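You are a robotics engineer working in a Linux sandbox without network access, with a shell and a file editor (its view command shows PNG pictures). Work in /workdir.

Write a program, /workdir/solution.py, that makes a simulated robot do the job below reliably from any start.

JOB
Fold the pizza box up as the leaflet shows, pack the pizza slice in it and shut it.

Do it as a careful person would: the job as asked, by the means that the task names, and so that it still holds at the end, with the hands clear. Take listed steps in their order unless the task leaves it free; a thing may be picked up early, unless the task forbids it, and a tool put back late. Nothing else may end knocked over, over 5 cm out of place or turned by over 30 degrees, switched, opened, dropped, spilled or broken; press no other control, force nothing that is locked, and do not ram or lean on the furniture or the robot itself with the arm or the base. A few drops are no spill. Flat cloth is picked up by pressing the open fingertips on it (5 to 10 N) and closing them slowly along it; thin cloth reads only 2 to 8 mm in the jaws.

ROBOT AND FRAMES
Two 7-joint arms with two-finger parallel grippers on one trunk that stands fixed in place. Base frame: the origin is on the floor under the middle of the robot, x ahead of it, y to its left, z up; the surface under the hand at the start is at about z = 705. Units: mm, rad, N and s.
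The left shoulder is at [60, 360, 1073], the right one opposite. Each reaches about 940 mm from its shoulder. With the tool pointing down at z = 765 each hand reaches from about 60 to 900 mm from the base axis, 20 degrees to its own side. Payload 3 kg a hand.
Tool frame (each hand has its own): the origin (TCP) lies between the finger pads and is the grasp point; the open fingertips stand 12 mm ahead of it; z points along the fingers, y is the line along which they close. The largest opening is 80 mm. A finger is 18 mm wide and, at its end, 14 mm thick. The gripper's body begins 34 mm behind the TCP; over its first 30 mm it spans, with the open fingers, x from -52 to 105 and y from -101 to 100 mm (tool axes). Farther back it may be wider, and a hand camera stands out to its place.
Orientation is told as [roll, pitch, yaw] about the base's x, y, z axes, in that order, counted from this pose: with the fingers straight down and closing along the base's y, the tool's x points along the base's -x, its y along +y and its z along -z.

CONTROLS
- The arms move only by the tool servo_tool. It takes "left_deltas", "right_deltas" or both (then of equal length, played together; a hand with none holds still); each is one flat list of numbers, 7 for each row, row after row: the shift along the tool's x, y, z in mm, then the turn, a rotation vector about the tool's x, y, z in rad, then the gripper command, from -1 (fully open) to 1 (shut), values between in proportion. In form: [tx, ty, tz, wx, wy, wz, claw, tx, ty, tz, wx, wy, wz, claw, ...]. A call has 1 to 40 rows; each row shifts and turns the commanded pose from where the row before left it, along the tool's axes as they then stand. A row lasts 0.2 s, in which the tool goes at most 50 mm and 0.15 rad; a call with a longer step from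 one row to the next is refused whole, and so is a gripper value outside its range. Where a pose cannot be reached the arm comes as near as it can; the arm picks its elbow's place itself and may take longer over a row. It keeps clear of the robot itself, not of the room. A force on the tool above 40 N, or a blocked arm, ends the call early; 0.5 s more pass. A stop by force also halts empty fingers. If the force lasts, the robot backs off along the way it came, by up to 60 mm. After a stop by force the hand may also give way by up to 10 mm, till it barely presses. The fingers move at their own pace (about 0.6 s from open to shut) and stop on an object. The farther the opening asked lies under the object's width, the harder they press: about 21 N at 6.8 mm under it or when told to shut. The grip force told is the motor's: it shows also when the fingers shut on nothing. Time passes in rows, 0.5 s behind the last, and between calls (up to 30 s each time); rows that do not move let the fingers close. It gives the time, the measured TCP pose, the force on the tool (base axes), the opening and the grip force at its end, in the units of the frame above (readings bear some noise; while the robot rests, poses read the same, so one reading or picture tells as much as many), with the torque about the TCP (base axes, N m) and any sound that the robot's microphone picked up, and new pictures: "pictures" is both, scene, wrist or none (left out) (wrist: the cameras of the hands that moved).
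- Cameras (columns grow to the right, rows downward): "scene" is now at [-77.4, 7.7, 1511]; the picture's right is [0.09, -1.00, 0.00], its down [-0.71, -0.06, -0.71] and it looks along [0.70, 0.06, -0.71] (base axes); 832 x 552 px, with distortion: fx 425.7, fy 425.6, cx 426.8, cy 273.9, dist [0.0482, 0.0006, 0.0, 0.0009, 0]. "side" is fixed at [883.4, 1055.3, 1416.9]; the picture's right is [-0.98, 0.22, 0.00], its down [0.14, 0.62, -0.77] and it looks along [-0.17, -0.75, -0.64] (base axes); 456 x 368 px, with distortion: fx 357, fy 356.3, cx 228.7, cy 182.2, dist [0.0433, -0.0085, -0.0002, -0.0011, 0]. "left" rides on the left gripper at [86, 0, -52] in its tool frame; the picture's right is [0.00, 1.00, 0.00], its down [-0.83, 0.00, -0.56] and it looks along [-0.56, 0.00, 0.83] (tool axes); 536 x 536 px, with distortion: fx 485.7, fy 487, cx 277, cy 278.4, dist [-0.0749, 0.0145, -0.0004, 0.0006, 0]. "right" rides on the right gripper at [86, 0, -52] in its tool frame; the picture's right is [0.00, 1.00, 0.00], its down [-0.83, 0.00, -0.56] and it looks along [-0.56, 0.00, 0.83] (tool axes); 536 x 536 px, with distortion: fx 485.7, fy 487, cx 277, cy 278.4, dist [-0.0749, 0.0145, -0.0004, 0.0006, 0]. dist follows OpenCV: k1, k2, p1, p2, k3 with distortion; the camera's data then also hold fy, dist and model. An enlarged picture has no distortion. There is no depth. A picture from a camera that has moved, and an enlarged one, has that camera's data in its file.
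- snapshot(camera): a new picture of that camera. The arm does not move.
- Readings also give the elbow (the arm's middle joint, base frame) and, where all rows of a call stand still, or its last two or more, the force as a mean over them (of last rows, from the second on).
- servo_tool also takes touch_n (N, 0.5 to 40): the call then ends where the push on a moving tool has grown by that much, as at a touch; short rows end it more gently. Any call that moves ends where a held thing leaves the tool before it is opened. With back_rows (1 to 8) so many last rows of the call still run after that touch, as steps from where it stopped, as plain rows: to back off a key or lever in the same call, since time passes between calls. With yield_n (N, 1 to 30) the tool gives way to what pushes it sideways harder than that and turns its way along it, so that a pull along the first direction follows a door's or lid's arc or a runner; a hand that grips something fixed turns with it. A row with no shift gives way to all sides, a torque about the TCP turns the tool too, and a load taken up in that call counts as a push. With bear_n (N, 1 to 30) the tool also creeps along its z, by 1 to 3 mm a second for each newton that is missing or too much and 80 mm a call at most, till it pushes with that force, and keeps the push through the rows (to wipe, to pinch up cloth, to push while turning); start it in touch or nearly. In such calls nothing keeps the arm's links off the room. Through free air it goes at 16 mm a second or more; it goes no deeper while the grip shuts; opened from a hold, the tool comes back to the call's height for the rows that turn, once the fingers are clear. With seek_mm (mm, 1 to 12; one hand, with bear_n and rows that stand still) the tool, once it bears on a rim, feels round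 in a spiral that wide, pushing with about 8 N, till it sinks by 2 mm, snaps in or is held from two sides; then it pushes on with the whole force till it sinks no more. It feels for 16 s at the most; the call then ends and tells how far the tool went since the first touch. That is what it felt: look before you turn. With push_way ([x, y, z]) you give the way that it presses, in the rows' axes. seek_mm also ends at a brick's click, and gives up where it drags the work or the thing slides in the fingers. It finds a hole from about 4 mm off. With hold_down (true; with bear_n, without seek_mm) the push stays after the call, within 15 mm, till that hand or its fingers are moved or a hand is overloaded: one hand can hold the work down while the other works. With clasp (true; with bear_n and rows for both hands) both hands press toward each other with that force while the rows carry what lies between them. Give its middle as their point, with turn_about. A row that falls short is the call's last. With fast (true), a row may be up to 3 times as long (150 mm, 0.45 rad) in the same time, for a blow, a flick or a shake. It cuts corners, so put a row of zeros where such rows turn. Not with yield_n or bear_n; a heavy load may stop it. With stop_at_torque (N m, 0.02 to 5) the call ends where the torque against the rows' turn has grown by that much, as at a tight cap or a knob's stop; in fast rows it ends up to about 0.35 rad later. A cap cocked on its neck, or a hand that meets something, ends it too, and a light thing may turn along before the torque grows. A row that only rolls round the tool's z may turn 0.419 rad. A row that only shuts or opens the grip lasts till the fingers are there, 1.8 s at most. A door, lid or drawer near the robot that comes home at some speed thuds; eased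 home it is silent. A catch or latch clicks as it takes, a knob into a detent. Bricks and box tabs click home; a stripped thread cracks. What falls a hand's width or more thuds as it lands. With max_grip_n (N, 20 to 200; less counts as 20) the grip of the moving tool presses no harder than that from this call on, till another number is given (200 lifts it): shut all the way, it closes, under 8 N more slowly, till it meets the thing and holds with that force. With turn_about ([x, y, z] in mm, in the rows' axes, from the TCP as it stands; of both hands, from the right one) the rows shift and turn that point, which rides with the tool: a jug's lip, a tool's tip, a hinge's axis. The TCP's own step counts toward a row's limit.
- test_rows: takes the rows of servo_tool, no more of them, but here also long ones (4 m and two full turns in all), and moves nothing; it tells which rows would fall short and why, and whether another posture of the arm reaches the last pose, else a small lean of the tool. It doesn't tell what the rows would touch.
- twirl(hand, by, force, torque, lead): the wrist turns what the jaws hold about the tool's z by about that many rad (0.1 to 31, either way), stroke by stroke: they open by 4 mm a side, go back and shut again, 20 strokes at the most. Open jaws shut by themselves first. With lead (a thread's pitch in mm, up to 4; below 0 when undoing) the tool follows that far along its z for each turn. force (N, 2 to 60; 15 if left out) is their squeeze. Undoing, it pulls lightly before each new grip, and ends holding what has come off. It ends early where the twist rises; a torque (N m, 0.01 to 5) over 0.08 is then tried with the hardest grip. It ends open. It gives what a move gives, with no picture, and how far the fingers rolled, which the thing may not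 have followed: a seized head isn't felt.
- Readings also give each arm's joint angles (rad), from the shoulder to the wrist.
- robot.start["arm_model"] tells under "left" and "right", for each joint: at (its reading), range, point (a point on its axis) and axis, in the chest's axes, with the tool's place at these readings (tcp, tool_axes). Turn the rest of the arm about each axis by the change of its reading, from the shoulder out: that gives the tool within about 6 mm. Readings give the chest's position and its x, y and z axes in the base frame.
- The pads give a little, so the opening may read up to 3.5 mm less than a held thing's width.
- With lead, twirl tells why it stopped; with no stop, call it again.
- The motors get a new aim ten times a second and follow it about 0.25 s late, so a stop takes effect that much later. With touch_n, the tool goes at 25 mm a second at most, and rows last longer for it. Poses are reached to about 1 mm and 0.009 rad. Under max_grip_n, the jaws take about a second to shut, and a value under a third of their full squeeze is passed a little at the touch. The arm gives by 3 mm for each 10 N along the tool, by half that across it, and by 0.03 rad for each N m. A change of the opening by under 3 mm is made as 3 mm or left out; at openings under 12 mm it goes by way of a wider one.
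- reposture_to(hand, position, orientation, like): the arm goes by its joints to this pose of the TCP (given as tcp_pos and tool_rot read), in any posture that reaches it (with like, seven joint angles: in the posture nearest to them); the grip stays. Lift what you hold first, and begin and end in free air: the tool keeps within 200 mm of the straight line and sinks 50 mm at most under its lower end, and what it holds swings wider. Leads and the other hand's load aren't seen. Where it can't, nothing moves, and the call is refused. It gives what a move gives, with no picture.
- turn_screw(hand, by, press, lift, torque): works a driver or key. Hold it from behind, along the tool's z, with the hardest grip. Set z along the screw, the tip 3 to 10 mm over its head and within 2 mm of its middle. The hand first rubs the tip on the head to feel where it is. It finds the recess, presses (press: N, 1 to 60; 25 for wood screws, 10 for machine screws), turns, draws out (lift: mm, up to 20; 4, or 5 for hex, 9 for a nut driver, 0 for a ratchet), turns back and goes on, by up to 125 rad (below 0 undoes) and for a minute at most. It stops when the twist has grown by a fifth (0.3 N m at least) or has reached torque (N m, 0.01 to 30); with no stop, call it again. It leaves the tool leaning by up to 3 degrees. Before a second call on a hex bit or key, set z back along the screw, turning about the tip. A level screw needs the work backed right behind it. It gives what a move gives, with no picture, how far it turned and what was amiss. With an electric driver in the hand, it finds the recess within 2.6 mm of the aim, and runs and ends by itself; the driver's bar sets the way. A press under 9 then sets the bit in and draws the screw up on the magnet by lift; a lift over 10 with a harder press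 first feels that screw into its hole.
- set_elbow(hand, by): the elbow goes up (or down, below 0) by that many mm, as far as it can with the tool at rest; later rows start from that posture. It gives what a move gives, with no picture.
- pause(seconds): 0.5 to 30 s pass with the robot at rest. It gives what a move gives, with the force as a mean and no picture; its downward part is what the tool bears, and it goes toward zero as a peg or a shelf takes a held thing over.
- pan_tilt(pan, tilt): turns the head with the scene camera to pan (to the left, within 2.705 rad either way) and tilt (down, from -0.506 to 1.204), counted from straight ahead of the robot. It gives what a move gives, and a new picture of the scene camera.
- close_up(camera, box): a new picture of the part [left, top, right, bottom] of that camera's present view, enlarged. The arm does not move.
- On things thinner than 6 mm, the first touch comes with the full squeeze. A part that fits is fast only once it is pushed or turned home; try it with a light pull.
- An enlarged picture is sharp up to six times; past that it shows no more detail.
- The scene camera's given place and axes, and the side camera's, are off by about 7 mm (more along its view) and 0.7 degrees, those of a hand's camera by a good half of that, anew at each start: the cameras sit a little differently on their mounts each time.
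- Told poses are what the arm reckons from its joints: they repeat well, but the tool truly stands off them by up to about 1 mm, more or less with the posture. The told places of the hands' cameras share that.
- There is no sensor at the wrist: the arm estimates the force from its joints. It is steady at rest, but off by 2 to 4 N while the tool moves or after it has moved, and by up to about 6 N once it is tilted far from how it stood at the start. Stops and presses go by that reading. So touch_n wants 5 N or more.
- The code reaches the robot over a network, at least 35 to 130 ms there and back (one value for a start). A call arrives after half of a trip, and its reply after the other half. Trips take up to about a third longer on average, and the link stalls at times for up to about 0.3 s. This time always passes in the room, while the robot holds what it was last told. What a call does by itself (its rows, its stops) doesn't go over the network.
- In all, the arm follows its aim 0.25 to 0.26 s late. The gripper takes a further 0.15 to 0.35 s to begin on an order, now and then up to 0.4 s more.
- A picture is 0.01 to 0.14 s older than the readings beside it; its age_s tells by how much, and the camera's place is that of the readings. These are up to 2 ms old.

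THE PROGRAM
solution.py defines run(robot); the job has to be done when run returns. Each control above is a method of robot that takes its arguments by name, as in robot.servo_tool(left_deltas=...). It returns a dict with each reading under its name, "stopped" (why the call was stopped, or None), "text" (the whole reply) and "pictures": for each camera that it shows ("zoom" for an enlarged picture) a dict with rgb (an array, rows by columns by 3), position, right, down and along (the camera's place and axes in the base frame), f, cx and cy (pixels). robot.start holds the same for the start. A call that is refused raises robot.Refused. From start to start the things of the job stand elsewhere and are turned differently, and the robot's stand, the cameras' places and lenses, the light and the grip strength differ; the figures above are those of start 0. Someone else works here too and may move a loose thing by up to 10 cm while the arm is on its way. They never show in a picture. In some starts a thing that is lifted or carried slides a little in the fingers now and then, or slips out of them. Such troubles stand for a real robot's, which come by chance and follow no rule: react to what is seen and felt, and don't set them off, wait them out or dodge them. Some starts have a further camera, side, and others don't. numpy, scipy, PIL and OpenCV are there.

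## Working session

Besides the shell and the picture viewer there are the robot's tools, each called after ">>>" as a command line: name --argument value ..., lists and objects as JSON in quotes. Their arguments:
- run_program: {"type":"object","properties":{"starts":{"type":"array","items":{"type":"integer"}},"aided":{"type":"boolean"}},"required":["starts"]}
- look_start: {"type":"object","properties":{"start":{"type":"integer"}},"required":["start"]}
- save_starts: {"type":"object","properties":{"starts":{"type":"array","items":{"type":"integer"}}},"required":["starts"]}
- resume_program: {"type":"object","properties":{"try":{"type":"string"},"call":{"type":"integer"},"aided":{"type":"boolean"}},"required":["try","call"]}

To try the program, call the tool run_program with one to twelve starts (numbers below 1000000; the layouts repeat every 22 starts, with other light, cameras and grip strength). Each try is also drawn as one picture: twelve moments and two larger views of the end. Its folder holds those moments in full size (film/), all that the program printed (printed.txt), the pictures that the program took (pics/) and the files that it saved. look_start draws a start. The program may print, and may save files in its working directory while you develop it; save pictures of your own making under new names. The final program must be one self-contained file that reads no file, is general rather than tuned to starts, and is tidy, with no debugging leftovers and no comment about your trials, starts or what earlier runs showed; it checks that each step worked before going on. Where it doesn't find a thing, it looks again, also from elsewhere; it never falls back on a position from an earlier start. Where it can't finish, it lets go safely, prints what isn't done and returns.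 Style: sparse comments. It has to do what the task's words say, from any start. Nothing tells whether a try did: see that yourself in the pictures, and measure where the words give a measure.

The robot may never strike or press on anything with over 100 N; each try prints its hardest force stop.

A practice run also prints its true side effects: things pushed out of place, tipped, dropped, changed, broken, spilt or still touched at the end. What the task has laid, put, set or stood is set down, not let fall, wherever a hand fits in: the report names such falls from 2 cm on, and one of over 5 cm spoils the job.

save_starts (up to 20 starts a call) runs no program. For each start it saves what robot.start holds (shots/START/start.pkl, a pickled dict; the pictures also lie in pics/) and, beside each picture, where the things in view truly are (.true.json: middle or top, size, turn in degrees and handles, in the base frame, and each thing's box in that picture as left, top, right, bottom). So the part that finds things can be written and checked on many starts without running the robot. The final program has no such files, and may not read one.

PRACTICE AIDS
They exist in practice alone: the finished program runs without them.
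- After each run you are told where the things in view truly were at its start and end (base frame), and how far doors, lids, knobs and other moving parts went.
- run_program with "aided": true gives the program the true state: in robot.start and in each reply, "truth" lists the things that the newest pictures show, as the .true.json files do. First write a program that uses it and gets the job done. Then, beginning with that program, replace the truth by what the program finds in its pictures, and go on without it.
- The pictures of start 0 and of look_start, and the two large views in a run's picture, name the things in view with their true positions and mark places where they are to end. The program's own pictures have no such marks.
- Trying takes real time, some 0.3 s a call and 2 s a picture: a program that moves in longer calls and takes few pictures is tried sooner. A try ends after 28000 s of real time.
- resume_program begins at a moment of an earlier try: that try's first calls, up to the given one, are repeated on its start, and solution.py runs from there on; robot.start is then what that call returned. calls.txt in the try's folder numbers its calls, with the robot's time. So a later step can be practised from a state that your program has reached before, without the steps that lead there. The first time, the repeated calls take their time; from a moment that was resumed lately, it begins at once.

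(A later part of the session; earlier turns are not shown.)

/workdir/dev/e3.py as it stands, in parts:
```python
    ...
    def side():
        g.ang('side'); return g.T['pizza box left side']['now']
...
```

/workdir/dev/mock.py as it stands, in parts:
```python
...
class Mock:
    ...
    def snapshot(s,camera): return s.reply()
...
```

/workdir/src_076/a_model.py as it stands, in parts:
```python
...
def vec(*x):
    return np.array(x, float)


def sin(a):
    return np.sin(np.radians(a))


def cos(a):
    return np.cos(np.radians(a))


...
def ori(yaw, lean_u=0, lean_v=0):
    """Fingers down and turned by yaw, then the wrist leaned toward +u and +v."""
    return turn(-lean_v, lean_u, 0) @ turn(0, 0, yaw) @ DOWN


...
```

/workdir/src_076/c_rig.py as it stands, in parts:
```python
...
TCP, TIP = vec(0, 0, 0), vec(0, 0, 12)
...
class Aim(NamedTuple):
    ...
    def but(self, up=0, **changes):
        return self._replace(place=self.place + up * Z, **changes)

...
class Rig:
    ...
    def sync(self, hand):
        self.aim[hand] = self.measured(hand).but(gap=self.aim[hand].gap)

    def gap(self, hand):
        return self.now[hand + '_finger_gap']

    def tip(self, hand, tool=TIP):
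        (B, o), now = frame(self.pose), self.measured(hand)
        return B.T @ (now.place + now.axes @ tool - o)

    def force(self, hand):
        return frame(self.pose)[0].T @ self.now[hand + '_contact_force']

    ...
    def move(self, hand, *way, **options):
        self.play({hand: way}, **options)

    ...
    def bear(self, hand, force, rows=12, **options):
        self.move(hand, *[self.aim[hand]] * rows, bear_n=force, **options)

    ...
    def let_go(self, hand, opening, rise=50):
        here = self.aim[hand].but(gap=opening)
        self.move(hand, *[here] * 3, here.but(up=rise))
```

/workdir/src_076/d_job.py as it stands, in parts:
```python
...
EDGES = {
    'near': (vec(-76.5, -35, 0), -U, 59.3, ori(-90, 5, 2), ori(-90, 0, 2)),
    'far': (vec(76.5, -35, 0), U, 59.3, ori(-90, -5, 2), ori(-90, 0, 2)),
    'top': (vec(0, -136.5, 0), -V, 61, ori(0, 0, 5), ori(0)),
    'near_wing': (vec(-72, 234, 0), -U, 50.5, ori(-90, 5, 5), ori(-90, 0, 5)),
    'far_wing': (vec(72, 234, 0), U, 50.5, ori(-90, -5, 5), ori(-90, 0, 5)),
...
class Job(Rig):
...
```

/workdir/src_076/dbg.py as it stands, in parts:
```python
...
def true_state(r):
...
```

```bash
cd /workdir; for r in runs/069_start* runs/063_start*; do echo -n "${r#runs/}: "; awk '/^STEP/{st=$2} st>=9{for(i=1;i<=NF;i++) if($i ~ /^top=/ && $1!="SEE"){ split($i,a,"="); if (st>9 || a[2]>70) printf "%s:%s:%s ", st, substr($4,1,5), a[2]}; if ($0 ~ /click/) {n=gsub(/click/,"click"); printf "[%d clicks] ", n}}' $r/trace.txt; echo; done | cut -c1-260; echo; dev/tr 075_start214 9 10 | cut -c1-140 | tail -32
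```

```text
069_start201: 9:bear<:87 [2 clicks] 9:bear<:89 10:let_g:86 
069_start207: 9:roll_:75 9:roll_:77 9:roll_:80 9:roll_:89 9:bear<:97 9:roll_:92 9:roll_:83 9:roll_:72 9:seat<:81 [2 clicks] 9:bear<:90 
069_start209: 9:bear<:85 [2 clicks] 9:bear<:89 10:let_g:87 
069_start210: 9:roll_:80 9:roll_:82 9:roll_:81 9:roll_:92 9:bear<:97 9:roll_:91 9:seat<:75 9:bear<:90 [2 clicks] 
069_start212: 9:bear<:72 9:bear<:81 [2 clicks] 9:bear<:88 10:pinch:86 16:shut<:85 
069_start213: 9:roll_:80 9:roll_:81 9:roll_:93 9:bear<:88 9:bear<:96 9:roll_:93 9:roll_:75 9:seat<:82 [2 clicks] 9:bear<:89 
069_start214: 9:bear<:74 9:bear<:80 [2 clicks] 9:bear<:88 10:pinch:86 11:pause:85 
069_start215: 9:roll_:79 9:roll_:82 9:roll_:93 9:bear<:87 9:bear<:96 9:roll_:92 9:roll_:86 9:roll_:80 [2 clicks] 9:bear<:90 
069_start216: 9:roll_:77 9:roll_:82 9:roll_:92 9:bear<:97 9:roll_:92 9:roll_:83 9:roll_:78 9:seat<:82 [2 clicks] 9:bear<:90 
069_start217: 9:bear<:89 [2 clicks] 10:let_g:86 
069_start218: 9:bear<:86 [2 clicks] 9:bear<:89 10:let_g:86 
069_start219: 9:roll_:80 9:roll_:82 9:roll_:82 9:roll_:95 9:bear<:97 9:roll_:90 9:roll_:81 9:roll_:71 9:seat<:82 [2 clicks] 9:bear<:91 
063_start10: 9:bear<:81 [2 clicks] 9:bear<:88 10:let_g:86 
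063_start155: 9:bear<:86 [2 clicks] 9:bear<:89 10:let_g:86 
063_start156: 9:roll_:79 9:roll_:79 9:roll_:94 9:bear<:90 9:bear<:96 9:roll_:90 9:roll_:85 9:roll_:72 9:seat<:82 [2 clicks] 9:bear<:90 14:raise:92 
063_start158: 9:roll_:76 9:roll_:79 9:roll_:89 9:bear<:99 9:roll_:92 9:roll_:89 9:roll_:81 [2 clicks] 9:bear<:89 14:bear<:91 14:pinch:93 14:let_g:94 
063_start165: 9:roll_:78 9:roll_:83 9:roll_:95 9:bear<:97 9:roll_:94 9:roll_:91 9:roll_:74 9:roll_:80 [2 clicks] 9:bear<:90 
063_start168: 9:bear<:83 [2 clicks] 9:bear<:89 10:let_g:86 
063_start169: 9:bear<:85 [2 clicks] 9:bear<:89 10:let_g:86 
063_start170: 9:bear<:82 [2 clicks] 9:bear<:88 10:let_g:86 
063_start172: 9:bear<:71 9:bear<:85 [2 clicks] 9:bear<:88 10:let_g:86 
063_start173: 9:roll_:79 9:roll_:82 9:roll_:92 9:bear<:97 9:roll_:94 9:roll_:89 9:roll_:71 9:roll_:82 [2 clicks] 9:bear<:90 14:swing:91 
063_start175: 9:bear<:80 [2 clicks] 9:bear<:89 10:let_g:87 
063_start8: 9:roll_:78 9:roll_:81 9:roll_:80 9:roll_:92 9:bear<:96 9:roll_:94 9:roll_:78 9:roll_:80 [2 clicks] 9:bear<:89 14:swing:91 

STEP 9
165 431.8 ri<g r tip -0.4,-150.7,72.0 F -0.9,-0.9,0.0 g 44.8 0.1N 
166 434.4 ri<g r tip -1.1,-108.8,55.9 F -1.2,-3.3,2.5 g 44.8 0.1N top=79 front=52 
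167 436.9 ri<g r tip -1.6,-85.4,58.7 F -0.1,-3.7,0.8 g 44.8 0.3N top=83 inner=4 front=63 
168 438.5 ri<g r tip -1.5,-64.4,60.9 F 0.0,-5.2,0.2 g 45.2 0.9N top=68 front=84 near_front=89 far_front=89 
169 439.9 ri<g r tip -1.7,-58.8,59.0 F -0.5,-3.3,-0.5 g 44.8 0.0N top=83 inner=7 
170 441.3 ri<g r tip -0.8,-57.0,55.5 F 1.6,-1.7,3.2 g 44.8 0.1N top=94 inner=10 front=87 near_front=90 near=90 far=90 
171 442.7 ri<g r tip -1.0,-57.0,48.8 F 1.5,1.1,5.2 g 41.6 0.1N inner=18 front=88 
172 443.9 ri<g r tip -1.3,-58.6,39.6 F 1.2,0.1,5.7 g 38.8 0.8N inner=31 top=97 
173 445.2 ri<g r tip -1.6,-59.6,33.4 F 1.4,2.9,3.1 g 36.0 1.2N inner=41 
174 446.2 ri<g r tip -1.7,-61.0,29.7 F 0.6,1.5,3.7 g 31.2 0.7N inner=49 
175 447.8 ri<g r tip -1.8,-62.9,25.8 F -0.4,1.3,3.6 g 30.4 0.4N inner=54 
176 449.1 ri<g r tip -1.2,-64.8,23.4 F -0.1,2.0,4.0 g 27.6 1.1N inner=60 
177 450.4 ri<g r tip -1.4,-65.2,22.3 F 2.2,5.7,2.7 g 24.4 3.3N inner=64 
178 451.8 ri<g r tip -1.9,-65.7,22.2 F 1.8,7.8,1.1 g 22.4 14.7N inner=66 top=96 
179 453.1 ri<g r tip -2.0,-66.3,22.8 F 1.1,9.4,1.9 g 20.4 20.0N inner=74 top=89 
180 454.9 ri<g r tip -1.9,-68.0,23.2 F -1.2,2.5,4.9 g 16.0 31.9N inner=93 front=90 top=76 
181 458.4 ri<g r tip -2.1,-72.2,22.6 F 1.0,4.4,1.3 g 9.6 29.3N inner=98 top=82 !heard: click, click
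182 461.0 seat<ri r tip -1.8,-73.1,21.3 F 0.4,-0.1,-0.4 g 13.6 0.1N 
183 465.3 bear<seat r tip -1.1,-71.5,16.1 F -6.0,-5.2,26.0 g 13.6 0.1N inner=90 top=90 
184 466.6 seat<ri r tip -1.1,-72.0,16.2 F -1.1,-1.0,8.5 g 17.2 0.2N 
185 469.3 let_go<ri r tip -1.0,-73.0,82.2 F 0.7,-0.2,-1.4 g 24.4 0.1N 
STEP 10
```

```bash
cd /workdir; awk '{d=$2-p; p=$2; printf "%s:%s(%.1f) ", $1, substr($4,1,2), d}' runs/076_start234/calls.txt | tr ' ' '\n' | sed -n '243,$p' | tr '\n' ' ' | sed 's/:se//g'; echo
cat > dev/probe.py <<'E'
def run(robot):
    seen={}
    for c in ('left','right','scene'):
        r=robot.snapshot(camera=c); seen.update({t['name'][10:]:t['now'] for t in r.get('truth') or [] if 'now' in t and 'pizza' in t['name']})
    print(seen)
E
cp dev/probe.py solution.py
```

```text
243(1.3) 244(2.2) 245(1.1) 246(1.5) 247:re(0.8) 248:re(1.4) 249(1.6) 250(1.6) 251:sn(0.0) 252(1.2) 253:sn(0.1) 254(1.0) 255(3.0) 256(1.1) 257(2.9) 258(2.2) 259(2.1) 260:sn(0.0) 261(1.7) 262:sn(0.0) 263(3.7) 264:re(1.1) 265:re(1.4) 266(2.1) 267(2.2) 268:sn(0.1) 269(2.2) 270(2.7) 271(2.3) 272(1.0) 273(1.0) 274(0.7) 275(0.8) 276(0.7) 277(0.8) 278(0.7) 279(0.8) 280(0.7) 281(6.9) 282(2.4) 283(2.6) 284:sn(0.0) 285(2.5) 286:re(1.0) 287(1.9) 288(7.1) 289:pa(8.5) 290(3.4) 291(2.4) 292:sn(0.0) 293(2.4) 294(2.7) 295(1.6) 296(0.7) 297(0.8) 298(0.7) 299(0.8) 300(0.7) 301(0.7) 302(7.1) 303(2.3) 304(2.6) 305:sn(0.0) 306(2.5) 307(1.7) 308(7.2) 309:pa(8.5) 310(3.4) 311(2.3) 312:sn(0.1) 313(3.5) 314:re(1.0) 315(2.8) 316(1.5) 317(1.0) 318(0.7) 319(0.8) 320(0.7) 321(0.8) 322(0.7) 323(0.8) 324(0.8) 325(6.9) 326(2.3) 327(2.2) 328:sn(0.0) 329(3.5) 330(1.8) 331(4.1) 332:pa(6.6) 333(3.1) 334(3.8) 335:sn(0.0) 336(3.5) 337:re(1.2) 338:re(1.4) 339(1.7) 340(3.4) 341:re(1.7) 342:re(1.6) 343:sn(0.1) 344(3.6) 345(2.0) 346(2.2)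 347(1.5) 348:sn(0.0) 349(1.9) 350(3.6) 351(1.1) 352(5.6) 353:pa(5.5) 354(3.2) 355(1.9) 356(3.8) 357:sn(0.0) 358(3.7) 359(8.5) 360(2.8) 361:pa(6.5) 362(4.4) 363(3.9) 364:sn(0.1) 365(3.4) 366(1.4) 367(3.6) 368:sn(0.1) 369(2.4) 370:re(1.2) 371:sn(0.0) 372(1.8) 373:sn(0.0) 374(0.8) 375(2.6) 376(1.1) 377:pa(1.0) 378(1.3) 379:pa(1.0) 380(2.2) 381(0.7) 382:pa(1.1) 383:pa(1.0) 384:pa(1.0) 385:pa(1.1) 386(0.7) 387:pa(1.1) 388(1.3) 389:pa(1.1) 390:pa(1.0) 391:pa(1.0) 392:pa(1.1) 393:pa(1.0) 394(1.2) 395(1.7) 396(3.8) 397:sn(0.0) 398(1.4) 399(1.0) 400(1.1) 401(1.2) 402(2.0) 403(1.1) 404(1.8) 405:sn(0.0) 406(3.6) 407:re(1.3) 408:re(1.5) 409(1.9) 410(2.2) 411:sn(0.0) 412(3.7) 413(8.7) 414(5.8) 415(2.9) 416(2.0) 417(4.7) 418(1.0) 419(0.9) 420(1.0) 421(0.9) 422(2.3) 423(2.4) 424:pa(8.5) 425(3.0) 426(1.1) 427(1.8) 428:re(0.8) 429:re(1.6) 430:pa(3.5) 431(3.6) 432:sn(0.0) 
```

>>> resume_program --try "076_start234" --call 364 --aided true

```text
start 234: the program ran to its end; ended at 809 s after 3 calls; force stops 0; side effects: slice box roll is still touched; picture: runs/079_start234/film.png
truly, at the start (base frame, mm): pizza box middle [577.0, 104.0, 706.0], turned 28.0 degrees; pizza slice middle [599.0, -220.0, 726.0], turned -93.0 degrees; pizza box inside top [577.0, 105.0, 708.0], turned 28.0 degrees; pizza plate middle [604.0, -220.0, 714.0], turned -93.0 degrees; pizza box lid middle [484.0, 283.0, 706.0], turned to 0.0 degrees (shut 90.0, open 0.0); pizza box left lid wing middle [399.0, 242.0, 706.0], turned to 0.0 degrees (shut 90.0, open 0.0); pizza box back wall middle [529.0, 196.0, 706.0], turned to -0.0 degrees (shut 90.0, open 0.0); pizza box left back ear middle [437.0, 143.0, 706.0], turned to 0.0 degrees (shut 90.0, open 0.0); pizza box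 lid flap middle [440.0, 366.0, 706.0], turned to -0.0 degrees (shut 90.0, open 0.0); pizza box right lid wing middle [565.0, 330.0, 706.0], turned to 0.0 degrees (shut 90.0, open 0.0); pizza box inner wall middle [656.0, -46.0, 706.0], turned to -0.0 degrees (shut 90.0, open 0.0); pizza box right back ear middle [625.0, 242.0, 706.0], turned to 0.0 degrees (shut 90.0, open 0.0); pizza box left front ear middle [530.0, -34.0, 706.0], turned to -0.0 degrees (shut 90.0, open 0.0); pizza box wall top middle [641.0, -17.0, 706.0], turned to -0.0 degrees (shut 90.0, open 0.0); pizza box left side middle [483.0, 55.0, 706.0], turned to -0.0 degrees (shut 90.0, open 0.0); coffee mill crank middle [740.0, -587.0, 903.0], turned to 0.0 degrees (shut 0.0, open 360.0)
truly, at the end (base frame, mm): pizza box middle [565.0, 76.0, 706.0], turned 5.0 degrees; pizza slice middle [599.0, -220.0, 726.0], turned -93.0 degrees; pizza box inside top [564.0, 78.0, 708.0], turned 5.0 degrees; pizza box right front ear middle [618.0, 9.0, 737.0], turned to 89.6 degrees (shut 90.0, open 0.0); pizza box right side middle [641.0, 83.0, 736.0], turned to 89.0 degrees (shut 90.0, open 0.0); pizza box wall top middle [571.0, 6.0, 766.0], turned to 82.6 degrees (shut 90.0, open 0.0); pizza box inner wall middle [570.0, 9.0, 737.0], turned to 96.6 degrees (shut 90.0, open 0.0); pizza box front wall middle [571.0, 2.0, 736.0], turned to 90.0 degrees (shut 90.0, open 0.0); pizza box right back ear middle [606.0, 152.0, 737.0], turned to 87.2 degrees (shut 90.0, open 0.0); pizza box left side middle [488.0, 70.0, 736.0], turned to 89.0 degrees (shut 90.0, open 0.0); pizza box lid flap middle [546.0, 295.0, 855.0], turned to 67.2 degrees (shut 90.0, open 0.0); pizza box back wall middle [556.0, 173.0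, 725.0], turned to 39.1 degrees (shut 90.0, open 0.0); pizza box left lid wing middle [479.0, 231.0, 807.0], turned to 90.4 degrees (shut 90.0, open 0.0); pizza box left back ear middle [511.0, 144.0, 737.0], turned to 87.8 degrees (shut 90.0, open 0.0); pizza box lid middle [550.0, 249.0, 788.0], turned to 0.3 degrees (shut 90.0, open 0.0); pizza box right lid wing middle [621.0, 243.0, 807.0], turned to 95.0 degrees (shut 90.0, open 0.0)
truly, parts that move: pizza box lid turns from 90 (shut) to 0 (open) degrees: 0 at the start, -0.8 to 8 on the way, 0.3 at the end; pizza box left lid wing turns from 90 (shut) to 0 (open) degrees: 0 at the start, 0 to 159.1 on the way, 90.4 at the end; pizza box back wall turns from 90 (shut) to 0 (open) degrees: -0 at the start, -3.5 to 86.3 on the way, 39.1 at the end; pizza box left back ear turns from 90 (shut) to 0 (open) degrees: 0 at the start, -27.8 to 148.1 on the way, 87.8 at the end; pizza box lid flap turns from 90 (shut) to 0 (open) degrees: -0 at the start, -0 to 116.1 on the way, 67.2 at the end; pizza box right lid wing turns from 90 (shut) to 0 (open) degrees: 0 at the start, 0 to 159.8 on the way, 95 at the end; pizza box inner wall turns from 90 (shut) to 0 (open) degrees: -0 at the start, -0 to 128.2 on the way, 96.6 at the end; pizza box right back ear turns from 90 (shut) to 0 (open) degrees: 0 at the start, -27.8 to 147 on the way, 87.2 at the end
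{'right front ear': 89.6, 'right side': 89.0, 'wall top': 82.6, 'inner wall': 96.6, 'front wall': 90.0, 'left front ear': 89.6, 'right back ear': 87.2, 'left side': 89.0, 'lid flap': 67.2, 'back wall': 39.1, 'left lid wing': 90.4, 'left back ear': 87.8, 'lid': 0.3, 'right lid wing': 95.0}
```

>>> resume_program --try "076_start234" --call 246 --aided true

```text
start 234: the program ran to its end; ended at 546 s after 3 calls; force stops 0; side effects: slice box lid is still touched; picture: runs/080_start234/film.png
truly, at the start (base frame, mm): pizza box middle [577.0, 104.0, 706.0], turned 28.0 degrees; pizza slice middle [599.0, -220.0, 726.0], turned -93.0 degrees; pizza box inside top [577.0, 105.0, 708.0], turned 28.0 degrees; pizza plate middle [604.0, -220.0, 714.0], turned -93.0 degrees; pizza box lid middle [484.0, 283.0, 706.0], turned to 0.0 degrees (shut 90.0, open 0.0); pizza box left lid wing middle [399.0, 242.0, 706.0], turned to 0.0 degrees (shut 90.0, open 0.0); pizza box back wall middle [529.0, 196.0, 706.0], turned to -0.0 degrees (shut 90.0, open 0.0); pizza box left back ear middle [437.0, 143.0, 706.0], turned to 0.0 degrees (shut 90.0, open 0.0); pizza box lid flap middle [440.0, 366.0, 706.0], turned to -0.0 degrees (shut 90.0, open 0.0); pizza box right lid wing middle [565.0, 330.0, 706.0], turned to 0.0 degrees (shut 90.0, open 0.0); pizza box inner wall middle [656.0, -46.0, 706.0], turned to -0.0 degrees (shut 90.0, open 0.0); pizza box right back ear middle [625.0, 242.0, 706.0], turned to 0.0 degrees (shut 90.0, open 0.0); pizza box left front ear middle [530.0, -34.0, 706.0], turned to -0.0 degrees (shut 90.0, open 0.0); pizza box wall top middle [641.0, -17.0, 706.0], turned to -0.0 degrees (shut 90.0, open 0.0); pizza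 box left side middle [483.0, 55.0, 706.0], turned to -0.0 degrees (shut 90.0, open 0.0); coffee mill crank middle [740.0, -587.0, 903.0], turned to 0.0 degrees (shut 0.0, open 360.0)
truly, at the end (base frame, mm): pizza box middle [526.0, 189.0, 707.0], turned 1.0 degrees; pizza box inside top [526.0, 190.0, 708.0], turned 1.0 degrees; pizza box lid middle [522.0, 391.0, 706.0], turned to 0.0 degrees (shut 90.0, open 0.0); pizza box back wall middle [524.0, 292.0, 706.0], turned to -0.0 degrees (shut 90.0, open 0.0); pizza box wall top middle [528.0, 118.0, 766.0], turned to 84.4 degrees (shut 90.0, open 0.0); pizza box front wall middle [528.0, 114.0, 736.0], turned to 89.5 degrees (shut 90.0, open 0.0); pizza box inner wall middle [528.0, 122.0, 737.0], turned to 94.9 degrees (shut 90.0, open 0.0); pizza box right lid wing middle [616.0, 396.0, 707.0], turned to 0.1 degrees (shut 90.0, open 0.0); pizza box right back ear middle [572.0, 262.0, 736.0], turned to 86.9 degrees (shut 90.0, open 0.0); pizza box left lid wing middle [428.0, 392.0, 707.0], turned to 0.1 degrees (shut 90.0, open 0.0); pizza box left back ear middle [477.0, 260.0, 736.0], turned to 87.6 degrees (shut 90.0, open 0.0); pizza box left front ear middle [480.0, 117.0, 736.0], turned to 89.6 degrees (shut 90.0, open 0.0); pizza box lid flap middle [520.0, 485.0, 707.0], turned to 0.0 degrees (shut 90.0, open 0.0); pizza box left side middle [449.0, 187.0, 736.0], turned to 89.1 degrees (shut 90.0, open 0.0); pizza box right side middle [603.0, 190.0, 736.0], turned to 89.1 degrees (shut 90.0, open 0.0); pizza box leaflet middle [947.0, 409.0, 838.0], turned -83.0 degrees
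truly, parts that move: pizza box lid turns from 90 (shut) to 0 (open) degrees: 0 at the start, 0 to 2.5 on the way, 0 at the end; pizza box left lid wing turns from 90 (shut) to 0 (open) degrees: 0 at the start, 0 to 0.1 on the way, 0.1 at the end; pizza box back wall turns from 90 (shut) to 0 (open) degrees: -0 at the start, -3.5 to 0.5 on the way, -0 at the end; pizza box left back ear turns from 90 (shut) to 0 (open) degrees: 0 at the start, -27.8 to 148.1 on the way, 87.6 at the end; pizza box lid flap turns from 90 (shut) to 0 (open) degrees: -0 at the start, -0 to -0 on the way, 0 at the end; pizza box right lid wing turns from 90 (shut) to 0 (open) degrees: 0 at the start, 0 to 0.1 on the way, 0.1 at the end; pizza box inner wall turns from 90 (shut) to 0 (open) degrees: -0 at the start, -0 to 128.2 on the way, 94.9 at the end; pizza box right back ear turns from 90 (shut) to 0 (open) degrees: 0 at the start, -27.8 to 147 on the way, 86.9 at the end
{'lid': 0.0, 'back wall': -0.0, 'wall top': 84.4, 'front wall': 89.5, 'inner wall': 94.9, 'right lid wing': 0.1, 'right back ear': 86.9, 'left lid wing': 0.1, 'left back ear': 87.6, 'left front ear': 89.6, 'right front ear': 89.6, 'lid flap': 0.0, 'left side': 89.1, 'right side': 89.1}
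```

```bash
cd /workdir; cat > src/p2.py <<'E'
def run(robot):
    s=Job(robot); P=s.robot; P.trace=True
    T,a,s.pose=true_state(P.snapshot(camera='left'))
    def at(v, z, lean, gap, step=40):
        return s.at(vec(0, v, z), ori(0, 0, -lean), vec(0, -gap / 2, 12), gap=gap, step=step)
    def say(w): print(w,P.angles.get('top'),P.angles.get('inner'),s.tip('right').round(1),s.force('right').round(1),s.gap('right'))
    s.move('right',at(-80.6,90,0,20)); s.sync('right'); s.move('right',at(-80.6,26,0,20,15),at(-80.6,20,0,20,3)); say('over')
    for f in (22,26,30):
        s.bear('right',f,18); say(f'bear {f}')
        s.move('right',s.aim['right'].but(up=f*.3+3)); s.sync('right'); s.move('right',*[s.aim['right']]*5); say('  off')
    try:
        for z in np.arange(14,3,-1.): 
            s.move('right',at(-80.6,z,0,20,1)); say(z)
            if s.force('right')[2]>35: break
        s.move('right',*[s.aim['right']]*30); say('held')
    except Trouble as e: print(e)
    s.move('right',at(-80.6,26,0,20,5)); say('off')
    s.move('right',at(-80.6,26,0,0),max_grip_n=20); s.move('right',*[s.aim['right']]*5); say('pinch'); s.let_go('right',24,70); say('go')
    s.move('right',*[s.aim['right']]*40); say('later')
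E
src/mk dbg p2
```

```text
(no output)
```

>>> resume_program --try "076_start234" --call 246 --aided true

```text
start 234: the program ran to its end; ended at 600 s after 29 calls; force stops 0; side effects: slice box lid is still touched; picture: runs/081_start234/film.png
truly, at the start (base frame, mm): pizza box middle [577.0, 104.0, 706.0], turned 28.0 degrees; pizza slice middle [599.0, -220.0, 726.0], turned -93.0 degrees; pizza box inside top [577.0, 105.0, 708.0], turned 28.0 degrees; pizza plate middle [604.0, -220.0, 714.0], turned -93.0 degrees; pizza box lid middle [484.0, 283.0, 706.0], turned to 0.0 degrees (shut 90.0, open 0.0); pizza box left lid wing middle [399.0, 242.0, 706.0], turned to 0.0 degrees (shut 90.0, open 0.0); pizza box back wall middle [529.0, 196.0, 706.0], turned to -0.0 degrees (shut 90.0, open 0.0); pizza box left back ear middle [437.0, 143.0, 706.0], turned to 0.0 degrees (shut 90.0, open 0.0); pizza box lid flap middle [440.0, 366.0, 706.0], turned to -0.0 degrees (shut 90.0, open 0.0); pizza box right lid wing middle [565.0, 330.0, 706.0], turned to 0.0 degrees (shut 90.0, open 0.0); pizza box inner wall middle [656.0, -46.0, 706.0], turned to -0.0 degrees (shut 90.0, open 0.0); pizza box right back ear middle [625.0, 242.0, 706.0], turned to 0.0 degrees (shut 90.0, open 0.0); pizza box left front ear middle [530.0, -34.0, 706.0], turned to -0.0 degrees (shut 90.0, open 0.0); pizza box wall top middle [641.0, -17.0, 706.0], turned to -0.0 degrees (shut 90.0, open 0.0); pizza box left side middle [483.0, 55.0, 706.0], turned to -0.0 degrees (shut 90.0, open 0.0); coffee mill crank middle [740.0, -587.0, 903.0], turned to 0.0 degrees (shut 0.0, open 360.0)
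truly, at the end (base frame, mm): pizza box middle [526.0, 184.0, 707.0], turned 1.0 degrees; pizza box inside top [526.0, 186.0, 708.0], turned 1.0 degrees; pizza box lid middle [522.0, 387.0, 706.0], turned to 0.9 degrees (shut 90.0, open 0.0); pizza box wall top middle [527.0, 113.0, 766.0], turned to 86.0 degrees (shut 90.0, open 0.0); pizza box back wall middle [524.0, 288.0, 707.0], turned to -1.2 degrees (shut 90.0, open 0.0); pizza box inner wall middle [527.0, 117.0, 737.0], turned to 93.3 degrees (shut 90.0, open 0.0); pizza box front wall middle [527.0, 110.0, 736.0], turned to 89.5 degrees (shut 90.0, open 0.0); pizza box left front ear middle [480.0, 112.0, 736.0], turned to 89.6 degrees (shut 90.0, open 0.0); pizza box right lid wing middle [616.0, 392.0, 707.0], turned to 0.1 degrees (shut 90.0, open 0.0); pizza box left lid wing middle [427.0, 388.0, 707.0], turned to 0.1 degrees (shut 90.0, open 0.0); pizza box right back ear middle [572.0, 257.0, 737.0], turned to 86.9 degrees (shut 90.0, open 0.0); pizza box left back ear middle [477.0, 255.0, 737.0], turned to 87.5 degrees (shut 90.0, open 0.0); pizza box right side middle [603.0, 186.0, 737.0], turned to 89.2 degrees (shut 90.0, open 0.0); pizza box lid flap middle [520.0, 480.0, 707.0], turned to 0.0 degrees (shut 90.0, open 0.0); pizza box left side middle [449.0, 183.0, 737.0], turned to 89.2 degrees (shut 90.0, open 0.0); pizza box leaflet middle [947.0, 409.0, 838.0], turned -83.0 degrees
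truly, parts that move: pizza box lid turns from 90 (shut) to 0 (open) degrees: 0 at the start, 0 to 3.4 on the way, 0.9 at the end; pizza box left lid wing turns from 90 (shut) to 0 (open) degrees: 0 at the start, 0 to 0.1 on the way, 0.1 at the end; pizza box back wall turns from 90 (shut) to 0 (open) degrees: -0 at the start, -4.4 to -0 on the way, -1.2 at the end; pizza box left back ear turns from 90 (shut) to 0 (open) degrees: 0 at the start, 0 to 87.6 on the way, 87.5 at the end; pizza box lid flap turns from 90 (shut) to 0 (open) degrees: -0 at the start, -0 to -0 on the way, 0 at the end; pizza box right lid wing turns from 90 (shut) to 0 (open) degrees: 0 at the start, 0 to 0.1 on the way, 0.1 at the end; pizza box inner wall turns from 90 (shut) to 0 (open) degrees: -0 at the start, -0 to 94.9 on the way, 93.3 at the end; pizza box right back ear turns from 90 (shut) to 0 (open) degrees: 0 at the start, 0 to 86.9 on the way, 86.9 at the end
over 84.4 94.9 [  0.3 -70.7  20.8] [ 0.4 -0.5 -0.2] 20.1
bear 22 88.0 92.3 [  0.5 -69.3  15.4] [-8.3 -7.1 21.3] 20.1
  off 86.9 92.4 [  0.8 -69.7  15.7] [-1.7 -1.9  4. ] 20.1
bear 26 88.3 92.0 [  1.2 -68.9  15.2] [-9.4 -8.2 26.5] 20.1
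  off 87.2 92.1 [  1.1 -70.4  15.7] [ 0.2 -1.3  3.7] 20.1
bear 30 88.5 91.7 [  1.5 -68.5  15.3] [ -9.5 -10.1  32.1] 20.1
  off 88.6 91.8 [  2.2 -69.2  15.7] [ 0.3 -1.1  8.4] 20.1
14.0 88.6 91.8 [  1.6 -70.1  15.5] [4.3 2.8 8.5] 20.1
13.0 88.6 91.8 [  1.6 -69.9  15.5] [ 3.2  0.6 10.8] 20.1
12.0 88.6 91.8 [  1.3 -69.4  15.4] [ 2.4  0.  13.1] 20.1
11.0 88.6 91.8 [  1.3 -69.6  15.4] [ 3.2  1.5 14.1] 20.1
10.0 88.6 91.8 [  1.3 -69.4  15.4] [ 2.2  0.3 16.9] 20.1
9.0 88.6 91.8 [  1.3 -69.1  15.4] [ 1.9  0.6 18.7] 20.1
8.0 88.7 91.7 [  1.7 -68.7  15.3] [ 1.8 -0.1 20.5] 20.1
7.0 88.7 91.6 [  1.7 -68.5  15.3] [ 0.7 -1.4 22.6] 20.1
6.0 88.7 91.6 [  1.7 -68.5  15.3] [-1.  -1.2 24.6] 20.1
5.0 88.7 91.5 [  1.7 -68.4  15.3] [-1.8 -2.  26.8] 20.1
4.0 88.7 91.5 [  1.7 -68.4  15.3] [-2.8 -3.  28.8] 20.1
held 88.8 91.5 [  1.8 -68.4  15.3] [-2.8 -2.7 28.8] 20.1
off 87.8 91.5 [ -1.2 -71.5  22.7] [-0.2 -0.2 -0.6] 20.1
pinch 87.6 92.8 [ -3.3 -76.3  22.9] [-1.  12.2  0.4] 9.5
go 86.0 93.3 [ -1.1 -82.   92.9] [-0.9 -0.2 -1.7] 23.5
later 86.0 93.3 [ -1.  -81.9  92.6] [-1.  -0.2 -1.6] 23.5
```

```bash
cd /workdir
cat > src/p2.py <<'E'
K=0
def run(robot):
    s=Job(robot); P=s.robot; P.trace=True
    T,a,true=true_state(P.snapshot(camera='right'))
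    def at(v, z, lean, gap, step=40):
        return s.at(vec(0, v, z), ori(0, 0, -lean), vec(0, -gap / 2, 12), gap=gap, step=step)
    def say(w):
        p=true_state(s.now)[2]
        print(w,[P.angles.get(n) for n in('front','top','inner')],s.tip('right').round(1),'R',s.force('right').round(0),'L',s.force('left').round(0),s.gap('right'),'' if p is None else (p-true).round(1),s.clicks)
    s.pose=true; say('start'); s.aim['right']=at(-76,22,0,18).but(gap=0)
    try:
      for _ in range(3):
        gap=s.gap('right')
        if gap<10 or s.clicks: break
        for i,lean in enumerate((2, 4, 6, 8, 10, 12, 12, 12, 9, 6, 3, 0, 0, 0)):
            s.move('right',at(-76-K*22*sin(lean), 22, lean, max(gap - 2 - i / 3, 9.4)).but(gap=0)); say(lean)
    except Trouble as e: print(e)
E
src/mk dbg p2
```

```text
(no output)
```

>>> resume_program --try "076_start242" --call 175 --aided true

```text
start 242: the program ran to its end; ended at 453 s after 15 calls; force stops 0; side effects: slice box front is still touched; slice box inner is still touched; slice box lid is still touched; picture: runs/082_start242/film.png
truly, at the start (base frame, mm): pizza box middle [685.0, 222.0, 706.0], turned 1.0 degrees; pizza slice middle [682.0, -125.0, 726.0], turned -88.0 degrees; pizza box inside top [685.0, 224.0, 708.0], turned 1.0 degrees; pizza box left back ear middle [578.0, 321.0, 706.0], turned to 0.0 degrees (shut 90.0, open 0.0); pizza plate middle [687.0, -125.0, 714.0], turned -88.0 degrees; pizza box left lid wing middle [588.0, 426.0, 706.0], turned to 0.0 degrees (shut 90.0, open 0.0); pizza box left side middle [579.0, 221.0, 706.0], turned to -0.0 degrees (shut 90.0, open 0.0); pizza box back wall middle [684.0, 326.0, 706.0], turned to -0.0 degrees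 (shut 90.0, open 0.0); pizza box lid middle [682.0, 424.0, 706.0], turned to 0.0 degrees (shut 90.0, open 0.0); pizza box inner wall middle [688.0, 53.0, 706.0], turned to -0.0 degrees (shut 90.0, open 0.0); pizza box lid flap middle [681.0, 518.0, 706.0], turned to 0.0 degrees (shut 90.0, open 0.0); pizza box left front ear middle [581.0, 120.0, 706.0], turned to -0.0 degrees (shut 90.0, open 0.0); pizza box wall top middle [687.0, 85.0, 706.0], turned to -0.0 degrees (shut 90.0, open 0.0); pizza box right lid wing middle [776.0, 429.0, 706.0], turned to 0.0 degrees (shut 90.0, open 0.0); pizza box right back ear middle [790.0, 324.0, 706.0], turned to 0.0 degrees (shut 90.0, open 0.0); pizza box front wall middle [687.0, 118.0, 706.0], turned to -0.0 degrees (shut 90.0, open 0.0)
truly, at the end (base frame, mm): pizza box middle [576.0, 189.0, 707.0], turned -1.0 degrees; pizza slice middle [682.0, -125.0, 726.0], turned -88.0 degrees; pizza box inside top [576.0, 191.0, 709.0], turned -1.0 degrees; pizza box inner wall middle [575.0, 121.0, 737.0], turned to 97.5 degrees (shut 90.0, open 0.0); pizza box front wall middle [575.0, 114.0, 736.0], turned to 89.6 degrees (shut 90.0, open 0.0); pizza box wall top middle [575.0, 118.0, 766.0], turned to 82.9 degrees (shut 90.0, open 0.0); pizza box lid middle [579.0, 391.0, 706.0], turned to 1.0 degrees (shut 90.0, open 0.0); pizza box left front ear middle [528.0, 118.0, 736.0], turned to 89.6 degrees (shut 90.0, open 0.0); pizza box right front ear middle [622.0, 117.0, 736.0], turned to 89.6 degrees (shut 90.0, open 0.0); pizza box back wall middle [577.0, 293.0, 707.0], turned to -1.4 degrees (shut 90.0, open 0.0); pizza box right lid wing middle [673.0, 393.0, 707.0], turned to 0.1 degrees (shut 90.0, open 0.0); pizza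 box left side middle [499.0, 190.0, 737.0], turned to 89.4 degrees (shut 90.0, open 0.0); pizza box left lid wing middle [484.0, 396.0, 707.0], turned to 0.1 degrees (shut 90.0, open 0.0); pizza box right side middle [652.0, 188.0, 737.0], turned to 90.1 degrees (shut 90.0, open 0.0); pizza box right back ear middle [624.0, 260.0, 737.0], turned to 86.8 degrees (shut 90.0, open 0.0); pizza box left back ear middle [530.0, 262.0, 737.0], turned to 86.9 degrees (shut 90.0, open 0.0)
truly, parts that move: pizza box left back ear turns from 90 (shut) to 0 (open) degrees: 0 at the start, -31.9 to 147 on the way, 86.9 at the end; pizza box left lid wing turns from 90 (shut) to 0 (open) degrees: 0 at the start, 0 to 0.1 on the way, 0.1 at the end; pizza box left side turns from 90 (shut) to 0 (open) degrees: -0 at the start, -1 to 149.4 on the way, 89.4 at the end; pizza box back wall turns from 90 (shut) to 0 (open) degrees: -0 at the start, -13.4 to 1.1 on the way, -1.4 at the end; pizza box lid turns from 90 (shut) to 0 (open) degrees: 0 at the start, 0 to 9.6 on the way, 1 at the end; pizza box inner wall turns from 90 (shut) to 0 (open) degrees: -0 at the start, -2.4 to 106.3 on the way, 97.5 at the end; pizza box lid flap turns from 90 (shut) to 0 (open) degrees: 0 at the start, 0 to 0 on the way, 0 at the end; pizza box left front ear turns from 90 (shut) to 0 (open) degrees: -0 at the start, -31.5 to 144.8 on the way, 89.6 at the end
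start [89.2, 79.9, 88.2] [ -1.4 -67.1  23.5] R [-3.  4.  5.] L [-2.  1. 23.] 16.8 [0. 0. 0.] 0
2 [89.2, 74.4, 97.2] [ -1.4 -68.3  23.7] R [-4.  8.  3.] L [-3.  2. 23.] 14.2 [0. 0. 0.] 0
4 [89.6, 70.5, 104.8] [ -1.6 -69.6  23.6] R [-1.  6.  4.] L [-2.  1. 23.] 11.5 [0. 0. 0.] 0
6 [89.7, 69.8, 106.3] [ -1.6 -70.2  23.9] R [-1.  6.  3.] L [-2.  2. 20.] 11.2 [-0.2 -0.   0. ] 0
8 [89.7, 77.5, 102.8] [ -1.3 -71.4  23.6] R [-2.  4.  6.] L [-3.  1. 24.] 10.0 [-0.4 -0.   0. ] 0
10 [89.7, 76.7, 103.6] [ -1.3 -71.1  23.7] R [1. 9. 1.] L [-2.  1. 22.] 10.2 [-0.4 -0.   0. ] 0
12 [89.7, 75.8, 104.5] [ -1.4 -70.9  23.8] R [ 1. 10.  2.] L [-3.  0. 23.] 10.8 [-0.4 -0.   0. ] 0
12 [89.7, 75.8, 104.5] [ -1.4 -70.9  23.8] R [ 1. 10.  3.] L [-2.  0. 23.] 10.8 [-0.4 -0.   0. ] 0
12 [89.7, 75.8, 104.5] [ -1.4 -70.9  23.8] R [ 1. 11.  2.] L [-3.  1. 23.] 10.8 [-0.4 -0.   0. ] 0
9 [89.7, 79.3, 101.1] [ -1.4 -71.3  23.5] R [-0.  9.  2.] L [-2.  0. 23.] 10.2 [-0.4 -0.   0. ] 0
6 [89.6, 80.9, 99.5] [ -1.5 -71.7  23.3] R [0. 8. 3.] L [-2.  1. 22.] 9.8 [-0.4 -1.   0. ] 2
3 [89.6, 81.7, 98.7] [ -1.5 -71.9  23.1] R [-1.  6.  5.] L [-2.  0. 23.] 9.5 [-0.4 -1.   0. ] 2
0 [89.6, 82.8, 97.6] [ -1.5 -71.9  22.8] R [-1.  6.  3.] L [-2. -0. 23.] 9.5 [-0.4 -1.  -0.1] 2
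0 [89.6, 82.9, 97.5] [ -1.5 -72.1  22.8] R [-1.  7.  4.] L [-2.  0. 22.] 9.5 [-0.4 -1.  -0.1] 2
0 [89.6, 82.9, 97.5] [ -1.5 -72.1  22.8] R [-2.  7.  3.] L [-2.  1. 23.] 9.5 [-0.4 -1.  -0.1] 2
```

```bash
cd /workdir; cat > dev/pushoff.py <<'E'
import glob,re,sys,numpy as np
np.set_printoptions(suppress=True,precision=1,linewidth=200)
exec(''.join(open(f'/workdir/src/{n}.py').read() for n in('a_model','b_vision','c_rig','d_job')))
names={2:'near',3:'far',8:'top',11:'near_wing',12:'far_wing',13:'flap'}; out={}
for f in sorted(glob.glob(f'runs/{sys.argv[1]}_start*/trace.txt')):
    st=None; seen=None
    for l in open(f):
        if l.startswith('STEP'): st=int(l.split()[1]); seen=None
        m=re.match(r'\s+SEE \w+=(\d+)/(-?\d+)',l)
        if m and st in names: seen=min(float(m[1])-.25,34); tr=float(m[2])
        if 'push<stand_up' in l and seen and st in names:
            tip=vec(*map(float,l.split(' tip ')[1].split()[0].split(',')))
            crease,way,length,_,R=EDGES[names[st]]; depth=min(length/4,length*sin(seen)-8); side=-np.round(R.T@way)
            touch=side*(14+depth/3 if side[1] else 9.5)+TIP-depth*Z; t=seen
            nom=crease+length*(way*cos(t)+Z*sin(t))+1.5*(Z-(Z*cos(t)-way*sin(t)))+12*way-R@touch+R@TIP
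            out.setdefault(names[st],[]).append(((tip-nom)@way,(tip-nom)[2],seen,tr)); st=None
for n,v in out.items(): v=np.array(v); print(n,'out',v[:,0],'\n   z',v[:,1].mean().round(1),'seen',v[:,2].mean().round(),'true',v[:,3])
E
python3 dev/pushoff.py 069; for r in runs/075_start*; do echo -n "${r#runs/} "; dev/tr ${r#runs/} 9 10 | awk 'NR==7{printf "tip %s ",$6} NR>=16{for(i=1;i<=NF;i++) if($i=="g") printf "%s:%s ", substr($3,1,2),$(i+1); if($0~/click/) printf "CLICK "}'; echo; done
```

```text
near out [-0.2 -0.8  0.6 -1.1  0.2 -1.  -0.6  0.2 -0.7 -0.5 -0.4 -0.6] 
   z -0.3 seen 34.0 true [36. 35. 36. 36. 35. 35. 35. 35. 35. 36. 36. 36.]
far out [ 0.8  1.9  2.3  0.  -0.5  1.7  0.3 -2.9  0.3 -0.5 -0.4  1.7] 
   z -1.1 seen 34.0 true [36. 34. 36. 34. 34. 34. 35. 35. 35. 34. 35. 35.]
top out [ 3.1  2.9  2.5  3.4  1.7  3.2  2.2  3.6  3.4  3.7  3.1 -0. ] 
   z -0.5 seen 34.0 true [35. 33. 35. 31. 34. 33. 34. 31. 32. 35. 35. 30.]
near_wing out [ 0.3  0.7  0.4  0.3  0.5  0.1  0.3  0.4 -0.3  0.3 -0.  -0.8] 
   z -0.2 seen 34.0 true [34. 34. 35. 36. 35. 33. 34. 36. 36. 36. 34. 36.]
far_wing out [-0.3 -0.6 -1.6 -1.3 -0.7 -0.3 -0.  -0.8 -0.5 -1.   0.5 -0.6] 
   z -0.2 seen 34.0 true [35. 34. 34. 36. 37. 35. 34. 36. 35. 34. 36. 36.]
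flap out [-0.5 -0.5  0.   0.6  0.2  0.9  0.5 -0.9  0.3  1.  -0.3  0.7] 
   z -0.2 seen 34.0 true [36. 36. 38. 37. 35. 36. 39. 38. 38. 39. 34. 38.]
075_start10 tip -0.6,-53.1,55.7 ri:21.4 ri:20.4 ri:13.9 ri:9.5 CLICK se:13.3 be:13.3 se:17.3 le:24.5 
075_start13 tip 0.1,-55.7,54.1 ri:18.5 ri:8.8 se:13.3 be:12.7 se:16.9 ri:9.1 se:10.7 be:10.7 CLICK se:13.7 se:13.8 be:13.7 se:16.6 le:23.7 
075_start168 tip -0.7,-56.8,55.4 ri:18.5 ri:8.8 se:13.5 be:14.8 se:17.8 ri:9.0 se:10.4 be:9.2 se:14.2 ri:9.2 se:10.6 be:11.0 CLICK se:14.9 se:12.1 be:12.1 se:16.9 le:23.9 
075_start212 tip -0.1,-57.1,56.6 ri:21.3 ri:19.6 ri:13.4 ri:9.5 CLICK se:13.7 be:13.4 se:17.4 le:24.4 
075_start213 tip -0.6,-56.0,54.0 ri:18.6 ri:8.7 se:13.3 be:12.9 se:17.1 ri:9.1 se:10.6 be:10.3 CLICK se:14.4 se:14.4 be:14.4 se:17.5 le:24.3 
075_start214 tip -0.8,-57.0,55.5 ri:20.4 ri:16.0 ri:9.6 CLICK se:13.6 be:13.6 se:17.2 le:24.4 
075_start216 tip 0.2,-57.8,54.2 ri:18.5 ri:8.8 se:13.2 be:12.8 se:17.0 ri:9.2 se:10.5 be:10.5 CLICK se:13.5 se:13.8 be:13.5 se:16.5 le:23.5 
075_start218 tip -1.0,-56.9,56.9 ri:21.4 ri:19.2 ri:11.6 ri:9.4 CLICK se:13.6 be:13.4 se:17.4 le:24.4 
075_start219 tip 0.3,-54.5,56.2 ri:20.9 ri:18.7 ri:9.4 fr:23.4 CLICK fr:79.6 fr:23.4 pr:79.6 be:79.2 ri:44.6 ri:44.6 ri:44.6 ri:45.0 ri:45.0 ri:45.0 ri:42.1 ri:39.6 ri:36.0 ri:33.1 ri:30.6 ri:27.0 ri:24.1 ri:21.6 ri:18.0 ri:9.4 se:13.3 be:13.7 se:16.6 le:23.8 
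075_start230 tip -0.5,-54.7,56.7 ri:22.7 ri:21.6 ri:17.0 ri:12.2 ri:9.5 CLICK se:13.5 be:13.5 se:17.6 le:24.6 
075_start56 tip -0.4,-56.2,55.0 ri:21.6 ri:20.1 ri:10.5 ri:9.4 CLICK se:13.4 be:13.4 se:17.3 le:24.5 
075_start8 tip 0.6,-56.4,57.0 ri:22.0 ri:20.7 ri:15.6 ri:12.3 ri:9.5 CLICK se:12.7 be:12.5 se:17.5 le:24.5 
```

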